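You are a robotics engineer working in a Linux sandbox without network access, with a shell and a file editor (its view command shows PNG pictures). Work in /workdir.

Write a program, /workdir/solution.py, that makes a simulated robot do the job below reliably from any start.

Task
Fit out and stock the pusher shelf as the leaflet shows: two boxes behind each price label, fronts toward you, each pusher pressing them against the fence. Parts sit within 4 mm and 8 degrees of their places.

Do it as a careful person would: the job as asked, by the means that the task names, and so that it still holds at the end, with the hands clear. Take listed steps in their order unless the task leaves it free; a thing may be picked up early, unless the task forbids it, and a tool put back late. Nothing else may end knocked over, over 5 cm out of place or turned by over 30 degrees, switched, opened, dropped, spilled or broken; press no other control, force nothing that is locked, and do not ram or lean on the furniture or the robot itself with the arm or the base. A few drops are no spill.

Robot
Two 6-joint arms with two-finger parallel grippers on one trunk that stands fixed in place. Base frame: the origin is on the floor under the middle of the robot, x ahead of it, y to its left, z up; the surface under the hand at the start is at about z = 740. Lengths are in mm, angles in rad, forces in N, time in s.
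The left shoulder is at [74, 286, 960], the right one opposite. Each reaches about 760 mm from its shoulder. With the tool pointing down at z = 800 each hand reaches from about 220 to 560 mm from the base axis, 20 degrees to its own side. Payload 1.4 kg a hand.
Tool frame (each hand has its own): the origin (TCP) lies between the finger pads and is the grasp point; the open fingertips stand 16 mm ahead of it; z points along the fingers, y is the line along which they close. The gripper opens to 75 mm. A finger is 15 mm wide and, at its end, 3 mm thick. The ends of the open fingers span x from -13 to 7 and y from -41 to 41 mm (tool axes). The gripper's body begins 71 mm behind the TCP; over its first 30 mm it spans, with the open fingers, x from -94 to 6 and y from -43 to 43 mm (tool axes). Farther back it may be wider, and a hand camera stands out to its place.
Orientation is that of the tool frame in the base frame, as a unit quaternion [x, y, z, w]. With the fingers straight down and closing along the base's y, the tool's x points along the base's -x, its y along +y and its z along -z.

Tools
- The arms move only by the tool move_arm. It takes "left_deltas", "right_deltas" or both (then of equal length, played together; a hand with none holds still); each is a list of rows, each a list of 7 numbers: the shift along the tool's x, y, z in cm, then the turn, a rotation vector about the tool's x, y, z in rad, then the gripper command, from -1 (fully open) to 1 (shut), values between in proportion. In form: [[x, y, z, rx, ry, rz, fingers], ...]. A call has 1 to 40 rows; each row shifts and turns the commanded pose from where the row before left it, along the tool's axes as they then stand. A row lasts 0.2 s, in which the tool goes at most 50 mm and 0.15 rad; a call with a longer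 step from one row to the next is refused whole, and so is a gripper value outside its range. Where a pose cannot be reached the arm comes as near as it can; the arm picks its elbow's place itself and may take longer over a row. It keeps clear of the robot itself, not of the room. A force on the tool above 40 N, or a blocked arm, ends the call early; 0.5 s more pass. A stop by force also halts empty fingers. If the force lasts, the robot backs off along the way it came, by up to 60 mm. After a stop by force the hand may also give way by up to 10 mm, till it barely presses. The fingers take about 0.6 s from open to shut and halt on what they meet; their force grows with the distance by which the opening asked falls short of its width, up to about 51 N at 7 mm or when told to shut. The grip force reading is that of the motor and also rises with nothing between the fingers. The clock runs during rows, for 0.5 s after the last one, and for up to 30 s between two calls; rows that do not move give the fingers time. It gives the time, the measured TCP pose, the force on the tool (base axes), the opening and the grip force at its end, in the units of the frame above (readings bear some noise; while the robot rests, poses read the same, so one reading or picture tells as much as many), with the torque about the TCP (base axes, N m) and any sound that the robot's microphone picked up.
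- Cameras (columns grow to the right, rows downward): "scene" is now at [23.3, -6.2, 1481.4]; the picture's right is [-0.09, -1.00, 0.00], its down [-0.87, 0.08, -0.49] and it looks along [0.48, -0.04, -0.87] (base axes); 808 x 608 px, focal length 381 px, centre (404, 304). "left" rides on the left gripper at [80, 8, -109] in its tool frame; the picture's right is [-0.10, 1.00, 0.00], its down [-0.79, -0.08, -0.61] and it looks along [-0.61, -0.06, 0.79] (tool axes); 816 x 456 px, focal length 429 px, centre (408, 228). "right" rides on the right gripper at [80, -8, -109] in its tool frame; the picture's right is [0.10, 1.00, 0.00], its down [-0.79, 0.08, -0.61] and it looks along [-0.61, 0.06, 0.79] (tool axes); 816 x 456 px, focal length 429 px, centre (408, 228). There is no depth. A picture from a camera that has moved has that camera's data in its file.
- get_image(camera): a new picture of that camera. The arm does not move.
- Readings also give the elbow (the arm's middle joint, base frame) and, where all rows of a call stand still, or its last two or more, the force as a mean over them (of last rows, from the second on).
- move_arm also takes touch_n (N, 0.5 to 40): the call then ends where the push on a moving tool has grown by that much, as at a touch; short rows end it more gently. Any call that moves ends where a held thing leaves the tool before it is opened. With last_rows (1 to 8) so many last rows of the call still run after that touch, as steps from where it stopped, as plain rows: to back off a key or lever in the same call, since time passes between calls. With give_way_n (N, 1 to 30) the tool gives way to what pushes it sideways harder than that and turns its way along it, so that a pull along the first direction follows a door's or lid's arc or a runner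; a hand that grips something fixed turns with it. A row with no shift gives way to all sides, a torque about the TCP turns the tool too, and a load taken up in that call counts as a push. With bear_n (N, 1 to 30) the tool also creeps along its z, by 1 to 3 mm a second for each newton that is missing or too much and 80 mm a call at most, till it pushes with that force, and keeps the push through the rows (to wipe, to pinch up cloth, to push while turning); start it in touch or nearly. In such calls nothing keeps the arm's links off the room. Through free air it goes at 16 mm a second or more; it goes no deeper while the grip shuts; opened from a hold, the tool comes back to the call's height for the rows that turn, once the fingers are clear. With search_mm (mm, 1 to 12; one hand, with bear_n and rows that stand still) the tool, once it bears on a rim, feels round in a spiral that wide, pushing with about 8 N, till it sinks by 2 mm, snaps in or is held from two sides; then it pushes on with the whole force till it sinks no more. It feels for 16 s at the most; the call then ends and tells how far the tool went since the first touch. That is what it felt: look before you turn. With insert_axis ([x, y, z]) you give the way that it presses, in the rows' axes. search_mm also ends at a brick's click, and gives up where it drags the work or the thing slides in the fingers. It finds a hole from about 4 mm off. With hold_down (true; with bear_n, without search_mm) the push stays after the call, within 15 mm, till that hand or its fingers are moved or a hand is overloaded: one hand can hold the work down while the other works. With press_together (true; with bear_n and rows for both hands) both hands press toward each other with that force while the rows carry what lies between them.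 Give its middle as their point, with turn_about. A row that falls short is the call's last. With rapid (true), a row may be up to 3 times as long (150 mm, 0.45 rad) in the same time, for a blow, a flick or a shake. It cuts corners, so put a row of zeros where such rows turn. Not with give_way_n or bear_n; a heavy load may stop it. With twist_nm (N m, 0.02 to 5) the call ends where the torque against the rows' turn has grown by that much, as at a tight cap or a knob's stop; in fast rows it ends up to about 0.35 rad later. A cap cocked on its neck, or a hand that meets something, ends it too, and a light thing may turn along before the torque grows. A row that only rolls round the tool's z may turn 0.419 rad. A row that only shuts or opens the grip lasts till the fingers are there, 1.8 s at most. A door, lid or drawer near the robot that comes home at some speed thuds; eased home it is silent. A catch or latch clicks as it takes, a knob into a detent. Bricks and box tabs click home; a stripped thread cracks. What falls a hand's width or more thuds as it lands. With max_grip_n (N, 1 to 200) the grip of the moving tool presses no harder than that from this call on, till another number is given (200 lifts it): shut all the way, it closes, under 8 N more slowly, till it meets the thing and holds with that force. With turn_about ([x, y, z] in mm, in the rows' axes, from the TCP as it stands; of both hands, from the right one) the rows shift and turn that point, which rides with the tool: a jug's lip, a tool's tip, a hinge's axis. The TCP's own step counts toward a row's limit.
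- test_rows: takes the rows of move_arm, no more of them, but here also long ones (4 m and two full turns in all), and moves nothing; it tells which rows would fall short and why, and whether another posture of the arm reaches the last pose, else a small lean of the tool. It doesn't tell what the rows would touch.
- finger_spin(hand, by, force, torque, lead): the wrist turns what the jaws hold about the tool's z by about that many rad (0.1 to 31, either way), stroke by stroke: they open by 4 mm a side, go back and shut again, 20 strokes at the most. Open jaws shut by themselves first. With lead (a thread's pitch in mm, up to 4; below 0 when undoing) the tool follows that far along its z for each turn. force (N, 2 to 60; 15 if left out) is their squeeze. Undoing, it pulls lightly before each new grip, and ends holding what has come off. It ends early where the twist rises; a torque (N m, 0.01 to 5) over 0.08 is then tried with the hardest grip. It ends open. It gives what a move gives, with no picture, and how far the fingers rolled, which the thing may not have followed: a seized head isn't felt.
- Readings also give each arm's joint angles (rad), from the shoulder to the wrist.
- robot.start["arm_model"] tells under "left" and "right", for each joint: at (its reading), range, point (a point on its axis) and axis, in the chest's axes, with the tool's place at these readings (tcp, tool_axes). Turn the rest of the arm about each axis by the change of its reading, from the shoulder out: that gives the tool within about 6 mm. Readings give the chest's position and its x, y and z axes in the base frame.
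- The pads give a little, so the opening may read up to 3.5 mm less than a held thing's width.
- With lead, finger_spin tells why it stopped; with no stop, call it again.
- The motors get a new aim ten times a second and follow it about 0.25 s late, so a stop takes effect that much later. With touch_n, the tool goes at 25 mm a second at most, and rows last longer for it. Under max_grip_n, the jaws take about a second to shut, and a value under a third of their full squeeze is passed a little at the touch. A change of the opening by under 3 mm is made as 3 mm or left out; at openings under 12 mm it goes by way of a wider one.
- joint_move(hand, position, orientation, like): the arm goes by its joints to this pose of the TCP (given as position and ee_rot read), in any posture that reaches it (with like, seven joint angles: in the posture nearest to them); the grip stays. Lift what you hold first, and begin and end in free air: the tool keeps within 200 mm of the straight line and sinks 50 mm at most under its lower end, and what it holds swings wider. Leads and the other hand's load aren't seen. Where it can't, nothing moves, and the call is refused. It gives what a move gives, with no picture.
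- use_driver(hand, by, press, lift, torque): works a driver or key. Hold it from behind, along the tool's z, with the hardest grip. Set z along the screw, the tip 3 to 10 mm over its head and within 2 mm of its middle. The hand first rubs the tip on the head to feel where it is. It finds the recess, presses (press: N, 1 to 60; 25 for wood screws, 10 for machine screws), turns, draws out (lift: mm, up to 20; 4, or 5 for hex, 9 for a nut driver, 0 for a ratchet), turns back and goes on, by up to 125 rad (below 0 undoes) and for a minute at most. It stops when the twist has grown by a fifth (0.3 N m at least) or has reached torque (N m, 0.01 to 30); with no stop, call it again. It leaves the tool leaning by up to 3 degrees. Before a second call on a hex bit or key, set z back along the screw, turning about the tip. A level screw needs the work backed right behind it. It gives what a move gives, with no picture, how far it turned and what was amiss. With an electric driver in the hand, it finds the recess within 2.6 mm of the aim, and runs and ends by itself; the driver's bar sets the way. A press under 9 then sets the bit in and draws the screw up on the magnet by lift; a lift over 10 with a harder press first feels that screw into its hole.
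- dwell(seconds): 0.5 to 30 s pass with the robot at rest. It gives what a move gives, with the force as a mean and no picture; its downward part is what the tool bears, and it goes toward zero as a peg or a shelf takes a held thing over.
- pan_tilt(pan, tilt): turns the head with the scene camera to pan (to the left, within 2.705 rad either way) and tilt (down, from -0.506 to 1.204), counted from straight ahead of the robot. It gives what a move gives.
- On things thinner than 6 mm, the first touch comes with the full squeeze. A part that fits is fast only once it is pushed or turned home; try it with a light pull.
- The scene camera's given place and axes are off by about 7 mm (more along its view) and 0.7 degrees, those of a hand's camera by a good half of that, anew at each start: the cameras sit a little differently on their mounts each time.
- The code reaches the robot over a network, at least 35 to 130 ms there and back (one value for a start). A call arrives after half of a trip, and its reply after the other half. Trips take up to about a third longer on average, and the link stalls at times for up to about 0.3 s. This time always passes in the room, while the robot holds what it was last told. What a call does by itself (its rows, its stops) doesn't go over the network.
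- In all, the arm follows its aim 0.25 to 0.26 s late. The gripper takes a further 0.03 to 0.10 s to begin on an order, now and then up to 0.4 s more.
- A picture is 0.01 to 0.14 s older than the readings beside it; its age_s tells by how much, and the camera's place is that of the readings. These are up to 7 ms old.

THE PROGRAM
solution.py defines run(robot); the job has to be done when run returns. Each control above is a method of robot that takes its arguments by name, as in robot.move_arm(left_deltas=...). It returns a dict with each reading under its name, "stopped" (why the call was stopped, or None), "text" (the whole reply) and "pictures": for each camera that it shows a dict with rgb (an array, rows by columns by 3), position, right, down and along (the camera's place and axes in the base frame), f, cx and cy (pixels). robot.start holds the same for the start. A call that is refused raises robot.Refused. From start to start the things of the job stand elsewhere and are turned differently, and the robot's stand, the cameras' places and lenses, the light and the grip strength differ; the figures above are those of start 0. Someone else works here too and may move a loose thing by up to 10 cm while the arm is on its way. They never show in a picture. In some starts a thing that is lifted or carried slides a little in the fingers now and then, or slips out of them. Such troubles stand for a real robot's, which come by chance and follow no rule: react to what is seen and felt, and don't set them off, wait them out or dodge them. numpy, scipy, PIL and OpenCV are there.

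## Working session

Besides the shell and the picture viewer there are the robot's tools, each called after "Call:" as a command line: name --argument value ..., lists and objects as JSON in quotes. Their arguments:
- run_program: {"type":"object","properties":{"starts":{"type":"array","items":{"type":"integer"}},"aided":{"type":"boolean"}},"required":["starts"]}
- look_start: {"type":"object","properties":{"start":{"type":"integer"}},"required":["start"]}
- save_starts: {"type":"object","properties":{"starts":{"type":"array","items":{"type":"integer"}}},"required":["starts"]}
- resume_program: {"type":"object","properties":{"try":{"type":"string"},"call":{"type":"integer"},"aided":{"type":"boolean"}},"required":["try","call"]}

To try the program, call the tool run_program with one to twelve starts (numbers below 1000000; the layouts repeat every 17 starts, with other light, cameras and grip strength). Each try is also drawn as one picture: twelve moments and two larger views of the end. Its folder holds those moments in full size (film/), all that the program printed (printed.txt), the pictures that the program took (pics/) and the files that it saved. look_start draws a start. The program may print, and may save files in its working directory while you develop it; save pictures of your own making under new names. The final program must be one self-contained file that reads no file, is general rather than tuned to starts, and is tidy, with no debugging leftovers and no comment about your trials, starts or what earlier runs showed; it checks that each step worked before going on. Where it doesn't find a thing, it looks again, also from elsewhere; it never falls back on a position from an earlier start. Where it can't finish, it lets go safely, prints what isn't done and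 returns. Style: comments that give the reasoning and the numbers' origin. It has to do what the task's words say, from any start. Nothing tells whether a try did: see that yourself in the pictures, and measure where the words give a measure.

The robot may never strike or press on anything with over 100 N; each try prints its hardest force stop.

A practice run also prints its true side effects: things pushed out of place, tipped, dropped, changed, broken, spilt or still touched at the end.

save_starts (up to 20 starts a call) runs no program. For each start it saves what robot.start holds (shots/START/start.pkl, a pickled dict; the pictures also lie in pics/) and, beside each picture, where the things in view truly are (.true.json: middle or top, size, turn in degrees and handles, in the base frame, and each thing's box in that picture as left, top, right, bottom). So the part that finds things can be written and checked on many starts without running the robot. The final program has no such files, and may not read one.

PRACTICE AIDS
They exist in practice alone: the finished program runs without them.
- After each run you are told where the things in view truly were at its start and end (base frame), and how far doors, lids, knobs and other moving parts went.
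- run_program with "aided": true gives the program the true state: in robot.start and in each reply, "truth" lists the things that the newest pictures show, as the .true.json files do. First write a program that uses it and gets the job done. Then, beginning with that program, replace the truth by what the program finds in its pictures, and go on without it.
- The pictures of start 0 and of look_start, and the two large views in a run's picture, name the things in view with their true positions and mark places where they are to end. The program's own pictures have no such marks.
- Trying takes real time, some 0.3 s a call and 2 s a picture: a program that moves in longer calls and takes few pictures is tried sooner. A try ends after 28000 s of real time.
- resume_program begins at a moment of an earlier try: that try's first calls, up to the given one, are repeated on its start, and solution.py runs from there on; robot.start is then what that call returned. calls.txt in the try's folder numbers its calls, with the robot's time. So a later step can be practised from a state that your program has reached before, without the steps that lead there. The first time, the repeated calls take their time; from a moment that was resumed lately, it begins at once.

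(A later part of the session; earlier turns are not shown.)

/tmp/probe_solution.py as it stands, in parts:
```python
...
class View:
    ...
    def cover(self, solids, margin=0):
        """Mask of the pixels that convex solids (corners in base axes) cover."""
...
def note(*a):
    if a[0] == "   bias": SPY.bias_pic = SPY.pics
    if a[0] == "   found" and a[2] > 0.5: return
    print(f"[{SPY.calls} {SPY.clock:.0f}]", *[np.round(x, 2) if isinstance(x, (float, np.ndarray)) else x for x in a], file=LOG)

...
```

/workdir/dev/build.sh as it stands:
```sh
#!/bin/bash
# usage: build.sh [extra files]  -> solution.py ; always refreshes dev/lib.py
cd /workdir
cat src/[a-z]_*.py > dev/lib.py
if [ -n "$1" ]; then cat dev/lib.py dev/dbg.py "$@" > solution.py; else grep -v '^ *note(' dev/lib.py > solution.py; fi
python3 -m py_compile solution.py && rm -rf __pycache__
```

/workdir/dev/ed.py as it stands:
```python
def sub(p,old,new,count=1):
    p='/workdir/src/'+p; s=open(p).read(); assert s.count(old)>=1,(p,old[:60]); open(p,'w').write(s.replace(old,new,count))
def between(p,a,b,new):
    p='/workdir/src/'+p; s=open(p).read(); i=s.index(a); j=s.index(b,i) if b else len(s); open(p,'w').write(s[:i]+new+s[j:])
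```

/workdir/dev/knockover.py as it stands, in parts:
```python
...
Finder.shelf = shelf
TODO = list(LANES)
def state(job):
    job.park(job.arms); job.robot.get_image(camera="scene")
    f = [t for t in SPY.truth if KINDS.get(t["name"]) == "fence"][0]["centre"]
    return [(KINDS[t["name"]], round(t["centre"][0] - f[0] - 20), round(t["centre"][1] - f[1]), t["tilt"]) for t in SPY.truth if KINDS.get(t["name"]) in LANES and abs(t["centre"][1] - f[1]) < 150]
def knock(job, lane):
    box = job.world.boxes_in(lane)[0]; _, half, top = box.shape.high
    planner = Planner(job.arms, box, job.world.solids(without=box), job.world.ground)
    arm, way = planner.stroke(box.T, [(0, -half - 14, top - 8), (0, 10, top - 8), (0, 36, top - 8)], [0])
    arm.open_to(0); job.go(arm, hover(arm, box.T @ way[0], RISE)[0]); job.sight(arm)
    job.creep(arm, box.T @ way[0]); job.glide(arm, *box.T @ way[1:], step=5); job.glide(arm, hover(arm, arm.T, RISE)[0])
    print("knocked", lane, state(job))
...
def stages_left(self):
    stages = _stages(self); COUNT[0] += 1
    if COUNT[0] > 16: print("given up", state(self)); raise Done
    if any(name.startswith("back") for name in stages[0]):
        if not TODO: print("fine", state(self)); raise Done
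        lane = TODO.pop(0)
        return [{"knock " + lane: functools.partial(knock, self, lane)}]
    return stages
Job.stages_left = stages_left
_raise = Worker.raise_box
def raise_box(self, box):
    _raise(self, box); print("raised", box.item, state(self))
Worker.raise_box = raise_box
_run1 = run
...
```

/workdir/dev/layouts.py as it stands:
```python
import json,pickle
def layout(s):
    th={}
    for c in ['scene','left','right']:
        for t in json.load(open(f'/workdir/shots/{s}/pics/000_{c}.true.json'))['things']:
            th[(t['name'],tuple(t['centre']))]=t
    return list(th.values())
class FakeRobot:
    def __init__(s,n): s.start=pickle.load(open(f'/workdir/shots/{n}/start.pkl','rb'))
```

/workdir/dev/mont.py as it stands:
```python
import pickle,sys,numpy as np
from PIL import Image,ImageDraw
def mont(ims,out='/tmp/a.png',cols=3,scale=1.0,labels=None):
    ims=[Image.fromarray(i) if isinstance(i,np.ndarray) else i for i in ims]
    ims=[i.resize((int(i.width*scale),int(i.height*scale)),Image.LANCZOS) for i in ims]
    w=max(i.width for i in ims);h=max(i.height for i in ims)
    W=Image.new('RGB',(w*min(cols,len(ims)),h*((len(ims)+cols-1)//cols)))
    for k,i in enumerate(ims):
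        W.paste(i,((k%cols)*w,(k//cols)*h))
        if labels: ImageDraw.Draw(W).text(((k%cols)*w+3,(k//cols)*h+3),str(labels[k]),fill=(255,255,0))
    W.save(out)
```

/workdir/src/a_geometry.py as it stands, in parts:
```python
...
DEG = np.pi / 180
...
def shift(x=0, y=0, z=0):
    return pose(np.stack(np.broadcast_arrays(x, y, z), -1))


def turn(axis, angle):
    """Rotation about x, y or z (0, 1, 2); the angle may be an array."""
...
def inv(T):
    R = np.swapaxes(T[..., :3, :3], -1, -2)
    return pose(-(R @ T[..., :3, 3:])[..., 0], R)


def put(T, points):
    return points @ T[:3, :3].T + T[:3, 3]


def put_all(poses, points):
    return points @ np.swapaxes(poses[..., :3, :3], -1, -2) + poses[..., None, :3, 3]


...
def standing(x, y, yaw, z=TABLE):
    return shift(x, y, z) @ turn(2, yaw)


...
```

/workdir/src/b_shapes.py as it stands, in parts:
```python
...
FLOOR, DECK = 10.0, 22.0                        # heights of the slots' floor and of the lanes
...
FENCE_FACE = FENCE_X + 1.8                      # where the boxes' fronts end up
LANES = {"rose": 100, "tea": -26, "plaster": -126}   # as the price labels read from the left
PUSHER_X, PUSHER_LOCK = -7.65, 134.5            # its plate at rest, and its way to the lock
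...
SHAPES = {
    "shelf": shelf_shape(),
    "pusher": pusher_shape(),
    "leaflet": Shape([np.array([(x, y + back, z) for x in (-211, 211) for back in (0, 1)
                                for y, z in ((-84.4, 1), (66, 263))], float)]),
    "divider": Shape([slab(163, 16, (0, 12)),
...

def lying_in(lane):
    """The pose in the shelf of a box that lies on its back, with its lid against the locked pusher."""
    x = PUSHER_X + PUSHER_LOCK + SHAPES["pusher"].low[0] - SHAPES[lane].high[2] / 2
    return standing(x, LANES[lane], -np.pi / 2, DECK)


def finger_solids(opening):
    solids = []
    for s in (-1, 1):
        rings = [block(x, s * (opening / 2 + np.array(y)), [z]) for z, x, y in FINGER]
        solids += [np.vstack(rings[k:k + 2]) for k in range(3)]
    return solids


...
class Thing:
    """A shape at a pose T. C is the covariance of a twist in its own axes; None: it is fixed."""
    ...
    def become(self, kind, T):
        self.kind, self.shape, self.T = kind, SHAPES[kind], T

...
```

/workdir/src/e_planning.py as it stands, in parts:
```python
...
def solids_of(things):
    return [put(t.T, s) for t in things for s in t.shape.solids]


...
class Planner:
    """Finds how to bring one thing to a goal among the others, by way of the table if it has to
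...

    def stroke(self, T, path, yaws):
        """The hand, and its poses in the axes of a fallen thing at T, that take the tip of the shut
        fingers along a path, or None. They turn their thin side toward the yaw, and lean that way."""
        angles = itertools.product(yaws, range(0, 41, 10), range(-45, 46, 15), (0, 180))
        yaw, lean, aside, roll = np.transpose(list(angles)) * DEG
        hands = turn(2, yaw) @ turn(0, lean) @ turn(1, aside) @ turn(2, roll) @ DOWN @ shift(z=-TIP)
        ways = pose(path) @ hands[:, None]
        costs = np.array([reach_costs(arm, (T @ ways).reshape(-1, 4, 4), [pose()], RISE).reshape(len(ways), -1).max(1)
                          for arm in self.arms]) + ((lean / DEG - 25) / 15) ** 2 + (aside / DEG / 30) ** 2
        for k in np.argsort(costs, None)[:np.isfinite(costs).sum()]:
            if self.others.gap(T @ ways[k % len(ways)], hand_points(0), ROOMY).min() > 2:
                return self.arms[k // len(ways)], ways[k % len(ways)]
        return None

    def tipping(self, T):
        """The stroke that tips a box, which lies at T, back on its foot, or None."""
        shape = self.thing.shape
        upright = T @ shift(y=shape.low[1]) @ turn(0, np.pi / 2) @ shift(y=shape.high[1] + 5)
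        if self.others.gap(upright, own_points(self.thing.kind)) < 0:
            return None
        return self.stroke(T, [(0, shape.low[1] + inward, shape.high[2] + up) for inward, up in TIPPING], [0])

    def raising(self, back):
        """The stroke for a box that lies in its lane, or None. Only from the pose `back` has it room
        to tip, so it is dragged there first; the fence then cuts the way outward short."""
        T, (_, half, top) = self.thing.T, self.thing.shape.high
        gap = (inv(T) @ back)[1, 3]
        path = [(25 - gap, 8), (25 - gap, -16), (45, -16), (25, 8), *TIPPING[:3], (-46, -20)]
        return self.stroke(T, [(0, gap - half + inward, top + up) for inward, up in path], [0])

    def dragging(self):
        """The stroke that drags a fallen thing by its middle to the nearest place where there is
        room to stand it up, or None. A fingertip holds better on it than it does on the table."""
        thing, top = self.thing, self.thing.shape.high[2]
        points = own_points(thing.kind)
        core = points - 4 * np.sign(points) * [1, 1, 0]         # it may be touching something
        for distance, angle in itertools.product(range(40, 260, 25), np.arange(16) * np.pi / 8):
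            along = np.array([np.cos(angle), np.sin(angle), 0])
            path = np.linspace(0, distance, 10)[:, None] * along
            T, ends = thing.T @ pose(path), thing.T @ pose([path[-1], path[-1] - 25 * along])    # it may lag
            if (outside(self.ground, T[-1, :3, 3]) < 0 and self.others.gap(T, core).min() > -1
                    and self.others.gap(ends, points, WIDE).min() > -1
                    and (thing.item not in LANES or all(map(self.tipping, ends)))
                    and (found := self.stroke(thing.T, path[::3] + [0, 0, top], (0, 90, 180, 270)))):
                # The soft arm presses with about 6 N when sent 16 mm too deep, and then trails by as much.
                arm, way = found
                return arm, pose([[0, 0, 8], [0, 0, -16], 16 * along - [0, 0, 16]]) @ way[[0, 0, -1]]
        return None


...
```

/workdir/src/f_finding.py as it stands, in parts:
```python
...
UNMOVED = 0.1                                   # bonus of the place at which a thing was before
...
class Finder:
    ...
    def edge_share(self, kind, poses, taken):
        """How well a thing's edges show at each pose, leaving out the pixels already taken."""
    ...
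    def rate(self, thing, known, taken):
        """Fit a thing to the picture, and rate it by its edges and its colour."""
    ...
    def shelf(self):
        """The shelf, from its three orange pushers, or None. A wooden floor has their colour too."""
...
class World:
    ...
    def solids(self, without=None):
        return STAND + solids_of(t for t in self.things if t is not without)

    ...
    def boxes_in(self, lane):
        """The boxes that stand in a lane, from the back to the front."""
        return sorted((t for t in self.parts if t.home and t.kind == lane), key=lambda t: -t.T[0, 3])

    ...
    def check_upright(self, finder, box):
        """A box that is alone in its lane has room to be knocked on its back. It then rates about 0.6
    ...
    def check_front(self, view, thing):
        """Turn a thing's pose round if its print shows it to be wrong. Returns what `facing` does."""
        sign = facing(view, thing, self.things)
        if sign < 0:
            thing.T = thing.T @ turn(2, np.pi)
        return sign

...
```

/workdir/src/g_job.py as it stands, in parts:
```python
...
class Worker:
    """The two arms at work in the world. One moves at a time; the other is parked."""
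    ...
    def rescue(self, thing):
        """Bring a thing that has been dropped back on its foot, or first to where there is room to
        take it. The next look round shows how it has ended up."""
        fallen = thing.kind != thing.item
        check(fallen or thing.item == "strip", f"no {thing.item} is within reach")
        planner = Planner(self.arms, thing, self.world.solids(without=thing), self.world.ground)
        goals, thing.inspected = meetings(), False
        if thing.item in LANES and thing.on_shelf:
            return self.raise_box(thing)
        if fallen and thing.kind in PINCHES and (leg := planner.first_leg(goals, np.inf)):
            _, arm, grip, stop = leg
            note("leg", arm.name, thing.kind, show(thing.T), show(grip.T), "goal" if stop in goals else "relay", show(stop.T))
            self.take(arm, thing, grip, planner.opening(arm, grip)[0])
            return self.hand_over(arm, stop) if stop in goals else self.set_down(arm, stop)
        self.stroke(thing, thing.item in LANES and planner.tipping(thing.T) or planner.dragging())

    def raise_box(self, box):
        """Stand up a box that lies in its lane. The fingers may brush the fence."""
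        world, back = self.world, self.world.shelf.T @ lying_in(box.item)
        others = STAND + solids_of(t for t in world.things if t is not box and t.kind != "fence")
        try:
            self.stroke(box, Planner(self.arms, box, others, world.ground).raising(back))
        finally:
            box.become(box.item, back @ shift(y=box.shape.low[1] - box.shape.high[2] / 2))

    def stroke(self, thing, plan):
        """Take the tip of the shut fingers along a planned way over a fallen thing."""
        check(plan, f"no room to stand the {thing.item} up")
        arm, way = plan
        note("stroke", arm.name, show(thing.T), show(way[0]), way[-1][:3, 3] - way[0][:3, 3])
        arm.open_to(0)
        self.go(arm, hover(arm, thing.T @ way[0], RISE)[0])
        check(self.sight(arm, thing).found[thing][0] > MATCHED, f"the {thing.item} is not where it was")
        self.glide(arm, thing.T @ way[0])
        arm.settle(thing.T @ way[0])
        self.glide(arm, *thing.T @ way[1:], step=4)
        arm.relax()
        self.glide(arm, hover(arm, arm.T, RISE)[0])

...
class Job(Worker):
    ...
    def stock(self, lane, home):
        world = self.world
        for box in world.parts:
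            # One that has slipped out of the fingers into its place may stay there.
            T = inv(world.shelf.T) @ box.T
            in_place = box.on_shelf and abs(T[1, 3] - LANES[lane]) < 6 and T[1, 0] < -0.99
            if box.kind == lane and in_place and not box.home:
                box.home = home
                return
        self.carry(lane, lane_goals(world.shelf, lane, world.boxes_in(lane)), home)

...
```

```bash
cd /workdir && sed -n 1,380p src/f_finding.py
```

```text
# ------------------------------------------------------------------ finding things

KIT = {"strip": 1, "rose": 2, "tea": 2, "plaster": 2, "fence": 1, "divider": 4}    # plainest first
FOUND = 0.38                                    # real things rate 0.42 to 0.8, clutter up to 0.36
MATCHED = 0.36                                  # edges that lie at random match up to about 0.3
UNMOVED = 0.1                                   # bonus of the place at which a thing was before

# Logarithms of red and of blue over green, measured against the table's colour.
TINTS = {"grey": (0, 0), "shelf": (-0.055, 0.08), "fence": (-0.07, 0.02), "pusher": (0.66, -0.9),
         "rose": (0.19, 0.1), "tea": (-0.155, -0.21), "plaster": (-0.13, 0.17), "strip": (-0.7, -0.88)}


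def tint(rgb):
    log = np.log(np.maximum(rgb, 3))
    return log[..., [0, 2]] - log[..., 1:2]


@functools.cache
def edge_samples(kind):
    """Points on a shape's edges, with the edge's direction and the normals of the two faces that
    meet there. Short edges get more than their share, since they tell where a long thing ends."""
    rows = []
    for solid in SHAPES[kind].solids:
        part = Shape([solid])
        for a, b in part.corners[part.edges]:
            faces = part.planes[np.abs(part.planes @ np.c_[np.r_[a, 1], np.r_[b, 1]]).max(1) < 1e-3, :3]
            count = int(np.sqrt(np.linalg.norm(b - a)) / 1.6)
            rows += [(a + (b - a) * (k + 0.5) / count, b - a, *faces[:2]) for k in range(count)]
    return tuple(np.array(column, np.float32) for column in zip(*rows))


class Finder:
    """Searches a picture, of about 2 mm a pixel, for things that stand on the table."""

    def __init__(self, view):
        self.view, self.field = view, view.edge_field(0.8)
        view.hidden[[0, -1]] = view.hidden[:, [0, -1]] = True   # stands for all outside the picture
        self.grid = np.indices(view.size).T.reshape(-1, 2)
        x, y, _ = view.on_level(self.grid, TABLE).T
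        ahead = (np.abs(x - 480) < 220) & (np.abs(y) < 500) & ~view.hidden.ravel()     # mostly table
        tints = tint(cv2.GaussianBlur(view.image, (0, 0), 0.8))
        tints -= np.median(tints.reshape(-1, 2)[ahead], 0)
        nearest = np.argmin([((tints - np.float32(t)) ** 2).sum(-1) for t in TINTS.values()], 0)
        self.tinted = {kind: (nearest == k) & ~view.hidden for k, kind in enumerate(TINTS)}
        self.tinted["divider"] = self.tinted["leaflet"] = nearest <= 2
        self.tinted |= {"fallen " + item: self.tinted[item] for item in KIT}

    def lookup(self, image, uv):
        u, v = np.moveaxis((uv + 0.5).astype(int).clip(0, self.view.size - 1), -1, 0)
        return image[v, u]

    def colour_share(self, kind, poses, taken):
        """How much of a thing has its colour at each pose. Dividers are as grey as the table; for
        them the table beside the foot is looked at too, which rules out the table's edge and legs."""
        across, up = {"fence": ([0], [0.6]), "fallen fence": ([0.35, 0.8], [0.4]),
                      "divider": ([-2.5, 0, 2.5], [0, 1])}.get(kind, ([-0.6, 0.6], [1]))
        points = block(np.linspace(-0.9, 0.9, 7), across, up) * SHAPES[kind].high
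        uv = self.view.pixels(put_all(poses, points))
        shown = ~self.lookup(self.view.hidden, uv)
        right = self.lookup(self.tinted[kind] | (taken & (kind == "divider")), uv)
        return (right & shown).sum(1) / np.maximum(shown.sum(1), 0.7 * len(points))

    def edge_share(self, kind, poses, taken):
        """How well a thing's edges show at each pose, leaving out the pixels already taken."""
        X, along, *faces = edge_samples(kind)
        M = (inv(self.view.T) @ poses).astype(np.float32)
        P, along = put_all(M, X), along @ np.swapaxes(M[:, :3, :3], 1, 2)
        eye = inv(M)[:, :3, 3]
        facing = np.maximum(*(eye @ n.T - (n * X).sum(1) for n in faces)) > 0
        flat = P[..., :2] / np.maximum(P[..., 2:], 1)
        uv, tangent = self.view.centre + self.view.f * flat, along[..., :2] - flat * along[..., 2:]
        strength = -(self.lookup(self.field, uv) * doubled(tangent)).sum(-1) / ((tangent ** 2).sum(-1) + 1)
        counted = facing & ~self.lookup(taken, uv)
        return (strength * counted).sum(1) / np.maximum(counted.sum(1), 0.7 * facing.sum(1))

    def proposals(self, kind, taken, inside):
        """Poses at which an edge in the picture is the middle of one of the thing's top edges."""
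        shape = SHAPES[kind]
        near = cv2.dilate(self.tinted[kind].astype(np.uint8), np.ones((5, 5))) > 0
        at = self.grid[((np.linalg.norm(self.field, axis=2) > 0.3) & near & ~taken).ravel()]
        angle = np.arctan2(*self.lookup(self.field, at).T[::-1]) / 2
        a, b = (self.view.on_level(at + k * np.c_[-np.sin(angle), np.cos(angle)], TABLE + shape.high[2])
                for k in (0, 1))
        lines = standing(a[:, 0], a[:, 1], np.arctan2(*(b - a).T[1::-1]) % np.pi - np.pi)[inside(a)]
        if kind == "fallen fence":                              # its foot may lie on either side
            lines = np.vstack([lines, lines @ turn(2, np.pi)])
        sides = shape.corners[shape.corners[:, 2] > shape.high[2] - 2, 1]
        offsets = (sides.min(), sides.max()) if np.ptp(sides) > 5 else [sides.mean()]
        return np.vstack([lines @ turn(2, k * 3.5 / shape.high[0]) @ shift(y=-offset)
                          for k in range(-3, 4) for offset in offsets])

    def rate(self, thing, known, taken):
        """Fit a thing to the picture, and rate it by its edges and its colour."""
        view, camera = self.view, (self.view.T, self.view.C)
        thing.C, view.C = spread((6, 3, 0), (0, 0, 3)), spread(0.3, 0.05)
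        match = fit(view, [thing], known + [thing], (2, 1.2, 0.7))[0][0]
        view.T, view.C = camera
        edges, colour = (share(thing.kind, thing.T[None], taken)[0] for share in (self.edge_share, self.colour_share))
        return np.sqrt(max(match * edges * colour, 0))

    def search(self, kind, known, inside, earlier=()):
        """The rating of the best place for one more thing of this kind, and the thing there.
        `inside` tells at which points it may stand. One of the `earlier` things may come back,
        with a bonus for being where it was."""
        view, tips = self.view, np.outer([-1, 1], [SHAPES[kind].high[0], 0, 0])
        taken = view.hidden | view.cover(solids_of(known), 1)
        poses = self.proposals(kind, taken, inside)
        colours = in_parts(lambda part: self.colour_share(kind, part, taken), poses)
        poses, colours = poses[colours > 0.4], colours[colours > 0.4]
        scores = colours ** 2 * in_parts(lambda part: self.edge_share(kind, part, taken), poses)
        found = [(self.rate(Thing(kind, old.T), known, taken) + UNMOVED, old) for old in earlier]
        for _ in range(min(len(poses), 6)):
            thing = Thing(kind, poses[scores.argmax()])
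            scores[np.abs(put_all(poses, tips) - put(thing.T, tips)).max((1, 2)) < 9] = -1
            found.append((self.rate(thing, known, taken), thing))
        return max(found, key=lambda rated: rated[0], default=(0.0, None))

    def shelf(self):
        """The shelf, from its three orange pushers, or None. A wooden floor has their colour too."""
        _, _, stats, centres = cv2.connectedComponentsWithStats(
            cv2.morphologyEx(self.tinted["pusher"].astype(np.uint8), cv2.MORPH_OPEN, np.ones((5, 5))))
        points = self.view.on_level(centres[1:][np.argsort(-stats[1:, cv2.CC_STAT_AREA])], TABLE + 58)
        points = points[(np.abs(points[:, :2] - [480, 0]) < [230, 450]).all(1)][:12]
        ys = np.array(list(LANES.values()))
        for left, middle, right in itertools.permutations(points, 3):
            T = standing(*middle[:2], np.arctan2(*(left - right)[1::-1]) - np.pi / 2) @ shift(-PUSHER_X, -ys[1])
            if np.abs(put(T, block([PUSHER_X], ys, [58])) - [left, middle, right]).max() < 12:
                shelf = Thing("shelf", T)
                if locate(self.view, shelf, [shelf], 12, 3)[0] > 0.45:
                    return Thing("shelf", shelf.T)
        return None

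    def pusher_travel(self, lane, rest):
        """How far back a pusher stands from its pose at rest, or None if that doesn't show. Seen from
        the front, the top of its plate is the last orange along its track. A box may hide it; if that
        box stands well behind where two boxes reach, the pusher can only be on its lock."""
        def shows(tinted, travels, height):
            points = put_all(rest @ shift(travels), block([0], (-10, 0, 10), [height]))
            return self.lookup(self.tinted[tinted], self.view.pixels(points)).mean(1) > 0.5

        travels = np.arange(-10, PUSHER_LOCK + 20)
        orange = shows("pusher", travels, SHAPES["pusher"].high[2])
        if orange.sum() > 1:
            return float(np.clip(travels[orange].max() - 3, 0, PUSHER_LOCK))
        lid = shows(lane, stocked_travel(lane) + np.arange(16, 28), DECK + SHAPES[lane].high[2])
        return PUSHER_LOCK if lid.mean() > 0.6 else None


def facing(view, thing, things):
    """1 if the thing's front is where its pose has it, -1 if opposite, 0 if this picture can't tell."""
    def shown(x, y, z):
        points = put(thing.T, block(x, y, z))
        uv = view.pixels(points)
        seen = view.shows(uv) & (view.cast(uv, things)[0] > put(inv(view.T), points)[:, 2] - 2)
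        return sample(view.image, uv), seen

    (long, half, top), eye = thing.shape.high, put(inv(thing.T), view.T[:3, 3])
    side = np.sign(eye[1])
    if thing.item in ("divider", "fence"):                      # they bear no print
        return 1
    if thing.kind == "plaster":
        # Both faces bear the same print, but the name on the lid stands 3.5 mm behind the middle.
        x = np.linspace(-0.65, 0.65, 40) * long
        (back, a), (front, b) = (shown(x, s * np.arange(2.5, 8), [top]) for s in (1, -1))
        if (a & b).sum() < 60:
            return 0
        darker = np.log(front[a & b].mean() / back[a & b].mean())
        return np.sign(darker) if abs(darker) > 0.06 else 0
    if abs(eye[1]) - half < 0.23 * np.linalg.norm(eye):         # print fades at a glancing angle
        return 0
    if thing.kind == "fallen strip":
        # The groove in its foot is a deeper green than its upper face, and its top edge a paler one.
        x = np.linspace(-0.9, 0.9, 60) * long
        (edge, a), (face, b) = shown(x, [side * half], np.arange(3, 8)), shown(x, (-5, 0, 5), [top])
        if min(a.mean(), b.mean()) < 0.3:
            return 0
        edge, face = (np.percentile(tint(colours).mean(1), 25) for colours in (edge[a], face[b]))
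        note("   groove", side, edge / face)
        return -side if edge / face > 1 else side
    if thing.kind != thing.item:
        # The bar code on a box's foot is 16 mm high, the name on its lid 10 mm at the most.
        z = np.arange(4, top - 3)
        colours, seen = shown(np.arange(-24, 25), [side * half], z)
        if seen.mean() < 0.9:
            return 0
        stripes = np.linalg.norm(np.diff(np.log(colours + 3).reshape(-1, len(z), 3), axis=0), axis=2).mean(0)
        note("   foot", thing.kind, side, (stripes > stripes.max() / 2).sum())
        return -side if (stripes > stripes.max() / 2).sum() > 13 else side
    if thing.kind == "strip":
        # Three white labels lie on its green front, one before each lane.
        x = side * (np.array(list(LANES.values()))[:, None] + np.linspace(-16, 16, 9)).ravel()
        (label, a), (green, b) = (shown(x + d, [side * half], (10, 14, 18)) for d in (0, side * 50))
        if (a & b).sum() < 20:
            return 0
        whiter = (tint(label) - tint(green))[a & b, 1].mean()
        return -side if whiter > 0.3 else side if whiter < 0.1 else 0
    # A soap box has bold print in front and small print behind. In blots of 2.5 to 7 mm the
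    # brightness varies by 7 to 18 % on the one and by up to 3 % on the other.
    x = np.arange(7 - long, long - 7)
    colours, seen = shown(x, [side * half], np.arange(7, top - 7))
    seen = binary_erosion(seen.reshape(len(x), -1), iterations=7, border_value=1)
    if seen.sum() < 1200:
        return 0
    light = np.log(colours.mean(1) + 3).reshape(seen.shape) * seen
    fine, coarse = (gaussian_filter(light, mm)[seen] / gaussian_filter(1.0 * seen, mm)[seen] for mm in (2.5, 7))
    bold = np.std(fine - coarse)
    return -side if bold > 0.055 else side if bold < 0.04 else 0


def perches(kind, seat):
    """The poses of a part in its seat, and with one end or both up on the rim."""
    return [seat @ shift(z=(a + b) / 2) @ turn(1, (a - b) / (2 * SHAPES[kind].high[0]))
            for a, b in itertools.product((0, SEATS[kind][0]), repeat=2)]


def seating(view, thing, things):
    """1 if a part sits in the seat that its pose gives, -1 if an end is still up on the rim (the
    pose then follows it), 0 if this picture can't tell."""
    seat, camera, results = thing.T, (view.T, view.C), []
    for thing.T in perches(thing.kind, seat):
        view.T, view.C = camera
        thing.C = spread((2, 0.7, 0.7), (1, 0.2, 0.3))
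        match, count = fit(view, [thing], things, (2, 1.2, 0.7))
        results.append((match[0] * (count[0] > 60), thing.T))
    view.T, view.C = camera
    seated, raised = results[0], max(results[1:], key=lambda r: r[0])
    note("   seating", np.array([r[0] for r in results]))
    sure = abs(seated[0] - raised[0]) > 0.08 and max(seated[0], raised[0]) > 0.45
    thing.T = raised[1] if sure and raised[0] > seated[0] else seat
    return np.sign(seated[0] - raised[0]) * sure


class World:
    """What is known of the things on the table."""

    def __init__(self, finder):
        self.shelf = finder.shelf()
        check(self.shelf, "the shelf is not in sight")
        self.pushers = {lane: Thing("pusher", self.pusher_at(lane, 0)) for lane in LANES}
        self.parts, self.unseen = [], []
        rating, self.leaflet = finder.search("leaflet", [self.shelf], lambda p: self.within(p, 250, 550, 300))
        check(rating > FOUND, "the leaflet is not in sight")
        self.ground = put(self.shelf.T, self.shelf.shape.corners)[:, :2]    # points known to lie on the table

    @property
    def things(self):
        return [self.shelf, self.leaflet, *self.pushers.values(), *self.parts]

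    def solids(self, without=None):
        return STAND + solids_of(t for t in self.things if t is not without)

    def within(self, points, near, far, aside):
        x, y, _ = put(inv(self.shelf.T), points).T
        return (near < x) & (x < far) & (np.abs(y) < aside)

    def travel(self, lane):
        """How far a lane's pusher stands back from its rest."""
        return (inv(self.shelf.T) @ self.pushers[lane].T)[0, 3] - PUSHER_X

    def pusher_at(self, lane, travel):
        return self.shelf.T @ shift(PUSHER_X + travel, LANES[lane])

    def boxes_in(self, lane):
        """The boxes that stand in a lane, from the back to the front."""
        return sorted((t for t in self.parts if t.home and t.kind == lane), key=lambda t: -t.T[0, 3])

    def close_up(self, lane):
        """Move a lane's boxes as far forward as its pusher must have pushed them."""
        limit = PUSHER_X + self.travel(lane) + SHAPES["pusher"].low[0]
        for box in self.boxes_in(lane):
            x, y = (inv(self.shelf.T) @ box.T)[:2, 3]
            if x > limit - box.shape.high[1]:
                x = limit - box.shape.high[1]
                box.T = self.shelf.T @ standing(x, y, -np.pi / 2, DECK)
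            limit = x - box.shape.high[1]

    def missing(self):
        return list((collections.Counter(KIT) - collections.Counter(t.item for t in self.parts)).elements())

    def refine(self, view, used, wanted=None, reach=9):
        """Fit the camera and these things together, the wanted one after a search within `reach`.
        Returns each thing's match and number of points."""
        before = {t: t.T for t in used}
        if wanted:
            locate(view, wanted, self.things, reach, reach / 2.5)
            before[wanted] = wanted.T if reach > 9 else before[wanted]
        for t in used:
            t.C = (None if t is self.shelf else spread((1.5, 0.3, 0), 0) if t.kind == "pusher" else
                   spread(1, (1.5, 0.3, 0.5)) if t.home else
                   spread((4, 4, 0), (0, 0, 2)) / (9 if t.inspected and t is not wanted else 1))
        found = dict(zip(used, zip(*fit(view, used, self.things, expected=before))))
        for t, (match, count) in found.items():
            # What sits in a seat or on a track is better known from that than from a picture.
            if t.kind == "pusher" or (t.home and t.kind not in LANES) or match < 0.34 or count < 30:
                t.T = before[t]
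        return found

    def find_missing(self, finder, earlier=()):
        """Search a picture for the parts that are not accounted for."""
        def search(kind):
            return finder.search(kind, self.things, lambda p: self.within(p, -260, 320, 640),
                                 [t for t in earlier if t.kind == kind and t not in self.parts])

        for item in self.missing():
            rating, thing = search(item)
            note("   found", item, rating, thing in earlier)
            if "fallen " + item in SHAPES and (rating < FOUND + UNMOVED or thing not in earlier):
                rating, thing = max((rating, thing), search("fallen " + item), key=lambda rated: rated[0])
                note("   or", thing and thing.kind, rating)
            if rating > FOUND:
                self.parts.append(thing)

    def check_stance(self, view, part):
        """A dropped strip or fence may lie flat, which looks much the same from above, or have caught
        in its seat. Keep the stance that explains the most edge points in a hand's picture."""
        item, others = part.item, [t for t in self.things if t is not part]
        seat, level = seat_goals(self.shelf, item)[0].T, standing(*part.T[:2, 3], yaw_of(part.T))
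        rivals = [Thing(item, level), Thing("fallen " + item, level)]
        if item == "fence":
            rivals += [Thing("fallen fence", T) for T in (level @ turn(2, np.pi), self.shelf.T @ HOOKED)]
        if np.linalg.norm((part.T - seat)[:2, 3]) < 60:
            rivals += [Thing(item, T) for T in perches(item, seat)]
        for rival in rivals:
            match, count = locate(view, rival, others + [rival], *((12, 2.5) if rival.on_shelf else (25, 5)))
            least = 0.4 if rival.kind == "fence" else 0.48      # against the shelf an upright fence shows faintly
            if match > least and match * count > 1.1 * np.prod(view.found[part]):
                note("   stance", part.kind, *view.found[part], rival.kind, show(rival.T), match, count)
                part.become(rival.kind, rival.T)
                view.found[part] = match, count

    def check_upright(self, finder, box):
        """A box that is alone in its lane has room to be knocked on its back. It then rates about 0.6
        as lying there; a standing one rates up to 0.42."""
        others, kind = [t for t in self.things if t is not box], "fallen " + box.kind
        taken = finder.view.hidden | finder.view.cover(solids_of(t for t in others if t.item in LANES), 1)
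        poses = self.shelf.T @ lying_in(box.kind) @ shift(y=-np.arange(36))
        flat = Thing(kind, poses[finder.edge_share(kind, poses, taken).argmax()])
        lying, upright = (finder.rate(t, others, taken) for t in (flat, Thing(box.kind, box.T)))
        note("   upright", box.kind, upright, lying, (inv(self.shelf.T) @ flat.T)[0, 3])
        if lying > max(upright, 0.48):
            box.become(kind, flat.T)
            box.home, box.inspected = None, True

    def check_front(self, view, thing):
        """Turn a thing's pose round if its print shows it to be wrong. Returns what `facing` does."""
        sign = facing(view, thing, self.things)
        if sign < 0:
            thing.T = thing.T @ turn(2, np.pi)
        return sign

    def survey(self, finder):
        """Bring everything up to date from a picture of the head camera."""
        earlier, self.parts = [t for t in self.parts if not t.on_shelf], [t for t in self.parts if t.on_shelf]
        for lane, pusher in self.pushers.items():
            travel = finder.pusher_travel(lane, self.pusher_at(lane, 0))
            if travel is not None:
                pusher.T = self.pusher_at(lane, PUSHER_LOCK if travel > PUSHER_LOCK - 8 else travel * (travel > 8))
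            self.close_up(lane)
        self.find_missing(finder, earlier)
        self.refine(finder.view, self.things)
        for lane in LANES:
            boxes = [t for t in self.parts if t.on_shelf and t.kind == lane]
            if len(boxes) == 1:
                self.check_upright(finder, *boxes)
        self.unseen = [t for t in earlier if t not in self.parts]
        self.recall()

    def recall(self):
        """What the head camera didn't show is still there until a closer look says otherwise."""
        for thing in self.unseen[:]:
            if thing.item in self.missing():
                thing.inspected = False
                self.parts.append(thing)
                self.unseen.remove(thing)

    def note_ground(self, thing):
        ground = np.vstack([self.ground, put(thing.T, thing.shape.corners)[:, :2]])
        self.ground = ground[ConvexHull(ground).vertices]
```

```bash
cd /workdir && cat dev/lying.py; cat dev/ed.py; sed -n 1,80p dev/data.py
```

```text
exec(open('/workdir/dev/data.py').read())
def test(w,arms,pic,tag,T=None):
    v=View(pic); v.hidden=v.cover(STAND[:1]+[s for a in arms for s in a.solids()],3)
    for t in w.things: t.inspected=True
    v.C=spread(8,0.8); aim_camera(v,w.things,w.things,12,[0]); w.refine(v,[t for t in w.things if t.kind not in LANES]); w.refine(v,[t for t in w.things if t.kind not in LANES])
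    f=Finder(v)
    for lane in LANES:
        boxes=w.boxes_in(lane)
        if len(boxes)!=1: continue
        box=boxes[0]; known=[t for t in w.things if t is not box]
        taken=v.hidden|v.cover(solids_of(t for t in known if t.kind in LANES),1)
        out=[]
        for kind,T in [(lane,box.T)]+[("fallen "+lane,box.T@shift(y=box.shape.high[1]+box.shape.high[2]/2+d)) for d in (-8,0,8,16)]:
            t=Thing(kind,T); r=f.rate(t,known,taken); out.append(f"{r:.2f}({(inv(w.shelf.T)@t.T)[0,3]:.0f},c{f.colour_share(kind,t.T[None],taken)[0]:.1f})")
        print(tag,lane,*out,flush=True)
if sys.argv[1]=='f':
    call,s,p=surveys('/workdir/runs/065_start223')[-2]; w,d=load_world(s); r,arms=load_arms(d,223)
    for n in (636,685,740,880,1501):
        w,d=load_world(s); test(w,arms,picture(f'/workdir/runs/061_start223/pics/{n}_scene.png'),n)
else:
    for run in sorted(glob.glob(sys.argv[1])):
        for call,s,p in surveys(run):
            w,d=load_world(s)
            if sum(len(w.boxes_in(l))==1 for l in LANES)==3:
                r,arms=load_arms(d,int(run.split('start')[1])); test(w,arms,picture(p),f"{run[-8:]} {call}"); break
def sub(p,old,new,count=1):
    p='/workdir/src/'+p; s=open(p).read(); assert s.count(old)>=1,(p,old[:60]); open(p,'w').write(s.replace(old,new,count))
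def between(p,a,b,new):
    p='/workdir/src/'+p; s=open(p).read(); i=s.index(a); j=s.index(b,i) if b else len(s); open(p,'w').write(s[:i]+new+s[j:])
import sys,pickle,glob,json,re
sys.path.insert(0,'/workdir/dev')
exec(open('/workdir/dev/lib.py').read()+open('/workdir/dev/dbg.py').read())
from layouts import *
from mont import mont
SH={0:(456,-50),1:(506,100),2:(406,50),3:(456,-50),4:(456,0),5:(506,50),6:(456,-100),7:(506,0),8:(406,-50),9:(406,0),10:(506,-100),11:(506,50),12:(406,0),13:(356,-50),14:(456,100),15:(406,50),16:(506,0)}
def note(*a): pass
def picture(path):
    d=json.load(open(path[:-4]+'.json')); d['rgb']=np.array(Image.open(path).convert('RGB')); return d
def sets():
    for d in sorted(glob.glob('/workdir/runs/*')):
        if int(d.split('/')[-1][:3])<12: continue
        f=sorted(glob.glob(d+'/pics/*_scene.png'),key=lambda p:int(p.split('/')[-1].split('_')[0]))
        if len(f)>1:
            s=int(d.split('start')[1]); yield s,d,picture(f[1])
def truth_world(s):
    tr=layout(s%17); shelf=Thing('shelf',standing(*SH[s%17],0))
    return shelf,[Thing('pusher',shelf.T@shift(PUSHER_X,y)) for y in LANES.values()],true_things(tr)
def load_world(path):
    d=pickle.load(open(path,'rb')); w=World.__new__(World)
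    w.shelf,w.leaflet,w.ground=Thing('shelf',d['shelf']),Thing('leaflet',d['leaflet']),d['ground']
    w.pushers={k:Thing('pusher',T) for k,T in d['pushers'].items()}; w.parts=[]
    for kind,T,home,fk in d['parts']:
        t=Thing(kind,T); t.home,t.inspected=home,fk; w.parts.append(t)
    return w,d
def surveys(run):
    """(call, state file, picture file) of each survey of a run"""
    return [(int(s[-8:-4]),s,p) for s,p in zip(sorted(glob.glob(run+'/s[0-9]*.pkl')),sorted(glob.glob(run+'/pics/*_scene.png'),key=lambda p:int(p.split('/')[-1].split('_')[0]))[1:])]

class Replay:
    def __init__(s,n): s.start=FakeRobot(n).start; s.pic=None
    def get_image(s,camera): return {'pictures':{camera:s.pic}}
def load_arms(d,n):
    r=Replay(n%17); arms=[Arm(r,k) for k in SIDE]
    for a,st in zip(arms,d['arms']): a.__dict__.update({k:v for k,v in st.items() if k!='mishaps'})
    return r,arms
```

```bash
cd /workdir && dev/bak.sh wip_lying >/dev/null; python3 - <<'EOF'
exec(open('dev/ed.py').read())
between('b_shapes.py','def lying_in(lane):','def finger_solids','''def against_fence(kind):
    """The pose in the shelf of a box that stands in its lane, or lies there on its back."""
    return standing(FENCE_FACE + SHAPES[kind].high[1], LANES[kind.removeprefix("fallen ")], -np.pi / 2, DECK)


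''')
between('f_finding.py','    def check_upright(','    def check_front(','''    def check_lone(self, finder, box):
        """A box that is alone in its lane has room to be pushed back or knocked on its back.
        Its true pose rates about 0.6, a wrong one up to 0.5."""
        others = [t for t in self.things if t is not box]
        taken = finder.view.hidden | finder.view.cover(solids_of(t for t in others if t.item in LANES), 1)
        least = max(finder.rate(Thing(box.kind, box.T), others, taken) + UNMOVED, 0.5)
        length = PUSHER_X + PUSHER_LOCK - FENCE_FACE
        for kind in (box.item, "fallen " + box.item):
            poses = self.shelf.T @ against_fence(kind) @ shift(y=np.arange(length - 2 * SHAPES[kind].high[1]))
            rival = Thing(kind, poses[finder.edge_share(kind, poses, taken).argmax()])
            rating = finder.rate(rival, others, taken)
            note("   lone", kind, least, rating, (inv(self.shelf.T) @ rival.T)[0, 3])
            if rating > least:
                least, box.home, box.inspected = rating, None, True
                box.become(kind, rival.T)

''')
sub('f_finding.py','''if t.on_shelf and t.kind == lane]
            if len(boxes) == 1:
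                self.check_upright(finder, *boxes)''','''if t.on_shelf and t.item == lane]
            if len(boxes) == 1:
                self.check_lone(finder, *boxes)''')
between('e_planning.py','    def stroke(self, T, path, yaws):','        yaw, lean, aside','''    def stroke(self, T, path, yaws, rolls=(0, 180)):
        """The hand, and its poses in the axes of a fallen thing at T, that take the tip of the shut
        fingers along a path, or None. They lean toward the yaw; unrolled, their thin side faces it."""
        angles = itertools.product(yaws, range(0, 41, 10), range(-45, 46, 15), rolls)
''')
between('e_planning.py','    def raising(self, back):','    def dragging(','''    def raising(self, front):
        """The stroke for a box that lies on its back in its lane, or None. The deck is too slippery for
        tipping. The tip drags it to the pose `front`, with its foot against the fence; from behind,
        the fingers' straight side then presses on its lid and swings that up in an arc."""
        _, half, top = self.thing.shape.high
        drag = [(0, 0, top + 8), (0, 0, top - 16), (0, -16, top - 16), (0, 0, top + 8)]
        drag[:2] += (inv(front) @ self.thing.T)[:3, 3] * [0, 1, 0]
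        behind = [(0, half + 26, top + 8), (0, half + 26, top / 2)]
        angles = np.arange(0, 91, 15) * DEG
        arc = put_all(shift(y=top * np.sin(angles) - half) @ turn(0, angles), np.array([[0, 2 * half - 8, top / 2]]))
        path = put(inv(self.thing.T) @ front, np.vstack([drag, behind, arc[:, 0]]))
        return self.stroke(self.thing.T, path, [0], (60, 90, 120))

''')
between('g_job.py','    def raise_box(self, box):','    def stroke(self, thing, plan):','''    def raise_box(self, box):
        """Stand up a box that lies in its lane. The next look round shows whether it does."""
        world = self.world
        planner = Planner(self.arms, box, world.solids(without=box), world.ground)
        self.stroke(box, planner.raising(world.shelf.T @ against_fence(box.kind)))
        box.become(box.item, world.shelf.T @ against_fence(box.item))

''')
sub('g_job.py','''            # One that has slipped out of the fingers into its place may stay there.
            T = inv(world.shelf.T) @ box.T
            in_place = box.on_shelf and abs(T[1, 3] - LANES[lane]) < 6 and T[1, 0] < -0.99
            if box.kind == lane and in_place and not box.home:''','''            # One that has slipped out of the fingers into its place may stay there,
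            # unless it leaves no room for the one behind it.
            T = inv(world.shelf.T) @ box.T
            in_place = box.on_shelf and abs(T[1, 3] - LANES[lane]) < 6 and T[1, 0] < -0.99
            if box.kind == lane and in_place and not box.home and (T[0, 3] < 36 or world.boxes_in(lane)):''')
EOF
sed -n 1,80p src/a_geometry.py
```

```text
"""Fit out and stock the pusher shelf.

The leaflet's steps: four dividers, the fence, the price strip, the pushers back until they lock,
a first row of boxes, a second row, and the pushers let forward against the boxes.

The parts fit with about 1 mm of play while the arms' readings are off by up to 10 mm and
6 degrees, so everything rests on matching the edges of known shapes in the pictures. The shelf
is the reference: each arm learns its own errors from looks at it.
Lengths are in mm. A pose is a 4x4 matrix; a twist is a shift followed by a rotation vector.
"""
import collections
import contextlib
import copy
import functools
import itertools

import cv2
import numpy as np
from scipy.ndimage import binary_erosion, gaussian_filter, maximum_filter
from scipy.spatial import ConvexHull
from scipy.spatial.transform import Rotation

DEG = np.pi / 180
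TABLE = 740.0                                   # height of the table top
SIDE = {"left": 1, "right": -1}


# ------------------------------------------------------------------ poses

def pose(p=(0, 0, 0), R=np.eye(3)):
    p, R = np.asarray(p, float), np.asarray(R, float)
    T = np.zeros(np.broadcast_shapes(p.shape[:-1], R.shape[:-2]) + (4, 4))
    T[..., :3, :3], T[..., :3, 3], T[..., 3, 3] = R, p, 1
    return T


def shift(x=0, y=0, z=0):
    return pose(np.stack(np.broadcast_arrays(x, y, z), -1))


def turn(axis, angle):
    """Rotation about x, y or z (0, 1, 2); the angle may be an array."""
    T = pose(np.zeros(np.shape(angle) + (3,)))
    i, j = (axis + 1) % 3, (axis + 2) % 3
    T[..., i, i] = T[..., j, j] = np.cos(angle)
    T[..., j, i], T[..., i, j] = np.sin(angle), -np.sin(angle)
    return T


def inv(T):
    R = np.swapaxes(T[..., :3, :3], -1, -2)
    return pose(-(R @ T[..., :3, 3:])[..., 0], R)


def put(T, points):
    return points @ T[:3, :3].T + T[:3, 3]


def put_all(poses, points):
    return points @ np.swapaxes(poses[..., :3, :3], -1, -2) + poses[..., None, :3, 3]


def in_parts(function, poses):
    """A function's values for many poses, worked out a few hundred at a time to save memory."""
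    return np.concatenate([function(part) for part in np.array_split(poses, len(poses) // 500 + 1)])


def twist(v):
    return pose(v[:3], Rotation.from_rotvec(v[3:]).as_matrix())


def untwist(T):
    return np.r_[T[:3, 3], Rotation.from_matrix(T[:3, :3]).as_rotvec()]


def blend(A, B, share):
    return A @ twist(untwist(inv(A) @ B) * share)


def spread(mm, degrees):
```

```bash
cd /workdir && python3 - <<'EOF'
exec(open('dev/ed.py').read())
between('e_planning.py','    def raising(self, front):','    def dragging(','''    def raising(self, gap):
        """The stroke for a box that lies on its back in its lane, this far behind the fence, or None.
        The deck is too slippery for tipping. The tip drags the box up to the fence and goes behind it;
        the fingers' straight side then presses on the lid and swings it up, while the foot slides out."""
        _, half, top = self.thing.shape.high
        lid, reach, angles = half - gap, 2 * half - 8, np.arange(0, 91, 15) * DEG
        path = [(0, top + 8), (0, top - 16), (-gap - 16, top - 16), (-gap, top + 8), (lid + 26, top + 8)]
        path += [(lid + 26, top / 2)]
        path += [(reach * c + top / 2 * s - half - gap, reach * s + top / 2 * c)
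                 for c, s in zip(np.cos(angles), np.sin(angles))]
        return self.stroke(self.thing.T, [(0, y, z) for y, z in path], [0], (60, 90, 120))

''')
between('g_job.py','    def raise_box(self, box):','    def stroke(self, thing, plan):','')
sub('g_job.py','''            return self.raise_box(thing)
''','''            gap = (inv(self.world.shelf.T @ against_fence(thing.kind)) @ thing.T)[1, 3]
            self.stroke(thing, planner.raising(gap))
            return thing.become(thing.item, self.world.shelf.T @ against_fence(thing.item))
''')
s=open('dev/knockover.py').read()
s=s.replace('TODO = list(LANES)','TODO = [("rose", 1), ("tea", 0), ("tea", 1), ("plaster", 1)]')
s=s.replace('def knock(job, lane):','def knock(job, lane, over):')
s=s.replace('[(0, -half - 14, top - 8), (0, 10, top - 8), (0, 36, top - 8)], [0])','[(0, half - 7, top + 8), (0, half - 7, top - 14), (0, half + 25, top - 16), (0, half + 55, top - 28)] if over else [(0, -half - 14, top - 8), (0, 10, top - 8), (0, 36, top - 8)], [0])')
s=s.replace('''        lane = TODO.pop(0)
        return [{"knock " + lane: functools.partial(knock, self, lane)}]''','''        lane, over = TODO.pop(0)
        return [{"knock " + lane: functools.partial(knock, self, lane, over)}]''')
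s=s.replace('''_raise = Worker.raise_box
def raise_box(self, box):
    _raise(self, box); print("raised", box.item, state(self))
Worker.raise_box = raise_box''','''_raise = Worker.rescue
def raise_box(self, box):
    _raise(self, box); print("raised", box.item, state(self))
Worker.rescue = raise_box''')
s=s.replace('COUNT[0] > 16','COUNT[0] > 13')
open('dev/knockover.py','w').write(s)
EOF
grep -n "def rescue" -A22 src/g_job.py; dev/build.sh dev/log.py dev/knockover.py
```

```text
453:    def rescue(self, thing):
454-        """Bring a thing that has been dropped back on its foot, or first to where there is room to
455-        take it. The next look round shows how it has ended up."""
456-        fallen = thing.kind != thing.item
457-        check(fallen or thing.item == "strip", f"no {thing.item} is within reach")
458-        planner = Planner(self.arms, thing, self.world.solids(without=thing), self.world.ground)
459-        goals, thing.inspected = meetings(), False
460-        if thing.item in LANES and thing.on_shelf:
461-            gap = (inv(self.world.shelf.T @ against_fence(thing.kind)) @ thing.T)[1, 3]
462-            self.stroke(thing, planner.raising(gap))
463-            return thing.become(thing.item, self.world.shelf.T @ against_fence(thing.item))
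464-        if fallen and thing.kind in PINCHES and (leg := planner.first_leg(goals, np.inf)):
465-            _, arm, grip, stop = leg
466-            note("leg", arm.name, thing.kind, show(thing.T), show(grip.T), "goal" if stop in goals else "relay", show(stop.T))
467-            self.take(arm, thing, grip, planner.opening(arm, grip)[0])
468-            return self.hand_over(arm, stop) if stop in goals else self.set_down(arm, stop)
469-        self.stroke(thing, thing.item in LANES and planner.tipping(thing.T) or planner.dragging())
470-
471-    def stroke(self, thing, plan):
472-        """Take the tip of the shut fingers along a planned way over a fallen thing."""
473-        check(plan, f"no room to stand the {thing.item} up")
474-        arm, way = plan
475-        note("stroke", arm.name, show(thing.T), show(way[0]), way[-1][:3, 3] - way[0][:3, 3])
```

Call:
resume_program --try "046_start172" --call 599 --aided true

```text
start 172: the program ran to its end; ended at 1415 s after 278 calls; force stops 0; side effects: none; picture: runs/067_start172/film.png
truly, at the start (base frame, mm): shelf divider middle [434.0, -164.0, 773.0], turned -87.0 degrees; shelf divider middle [300.0, -256.0, 773.0], turned -102.0 degrees; shelf divider middle [502.0, -287.0, 773.0], turned -92.0 degrees; shelf divider middle [508.0, -402.0, 773.0], turned -114.0 degrees; front fence middle [295.0, 124.0, 763.0], turned -87.0 degrees; rose soap box middle [269.0, 379.0, 781.0], turned -89.0 degrees; rose soap box middle [441.0, 330.0, 781.0], turned -83.0 degrees; tea soap box middle [359.0, 316.0, 781.0], turned -88.0 degrees; tea soap box middle [553.0, 352.0, 781.0], turned -92.0 degrees; plaster box middle [362.0, 482.0, 785.0], turned -91.0 degrees; plaster box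 middle [485.0, 474.0, 785.0], turned -94.0 degrees; price strip middle [235.0, -26.0, 755.0], turned -89.0 degrees; right pusher middle [406.0, -76.0, 788.0], slid to -0.0 (shut 0.0, open 135.0); left pusher middle [406.0, 150.0, 788.0], slid to -0.0 (shut 0.0, open 135.0); middle pusher middle [406.0, 24.0, 788.0], slid to -0.0 (shut 0.0, open 135.0); leaflet middle [737.0, -17.0, 873.0], turned -89.0 degrees
truly, at the end (base frame, mm): shelf divider middle [480.0, 213.0, 783.0], turned -90.0 degrees; shelf divider middle [480.0, -113.0, 783.0], turned -90.0 degrees; shelf divider middle [480.0, -39.0, 783.0], turned -90.0 degrees; shelf divider middle [480.0, 87.0, 783.0], turned -90.0 degrees; front fence middle [387.0, 50.0, 773.0], turned -90.0 degrees; rose soap box middle [269.0, 379.0, 781.0], turned -89.0 degrees; rose soap box middle [430.0, 152.0, 783.0], turned -90.0 degrees; tea soap box middle [339.0, 382.0, 781.0], turned -87.0 degrees; tea soap box middle [456.0, 26.0, 783.0], turned -91.0 degrees; plaster box middle [459.0, -74.0, 782.0], turned -90.0 degrees; plaster box middle [485.0, 474.0, 785.0], turned -94.0 degrees; price strip middle [365.0, 50.0, 765.0], turned -90.0 degrees
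truly, parts that move: right pusher slides from 0 (shut) to 135 (open) mm: -0 at the start, -0 to 134.5 on the way, 134.5 at the end; left pusher slides from 0 (shut) to 135 (open) mm: -0 at the start, -0 to 134.5 on the way, 134.5 at the end; middle pusher slides from 0 (shut) to 135 (open) mm: -0 at the start, -0 to 134.5 on the way, 134.5 at the end
knocked rose [('rose', 47, 103, 90), ('tea', 5, -25, 0), ('plaster', 5, -129, 0)]
raised rose [('rose', 23, 102, 90), ('tea', 5, -25, 0), ('plaster', 5, -129, 0)]
knocked tea [('rose', 23, 102, 90), ('tea', 53, -24, 0), ('plaster', 5, -129, 0)]
knocked tea [('rose', 23, 102, 90), ('tea', 49, -24, 90), ('plaster', 5, -129, 0)]
knocked plaster [('rose', 23, 102, 90), ('tea', 49, -24, 90), ('plaster', 44, -127, 90)]
raised plaster [('rose', 23, 102, 90), ('tea', 49, -24, 90), ('plaster', 42, -126, 90)]
raised plaster [('rose', 23, 102, 90), ('tea', 49, -24, 90), ('plaster', 42, -127, 90)]
raised plaster [('rose', 23, 102, 90), ('tea', 49, -24, 90), ('plaster', 51, -124, 90)]
raised plaster [('rose', 23, 102, 90), ('tea', 49, -24, 90), ('plaster', 48, -123, 90)]
raised plaster [('rose', 23, 102, 90), ('tea', 49, -24, 90), ('plaster', 52, -124, 90)]
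given up [('rose', 23, 102, 90), ('tea', 49, -24, 90), ('plaster', 52, -124, 90)]
real 279 cpu 103 calls 276
```

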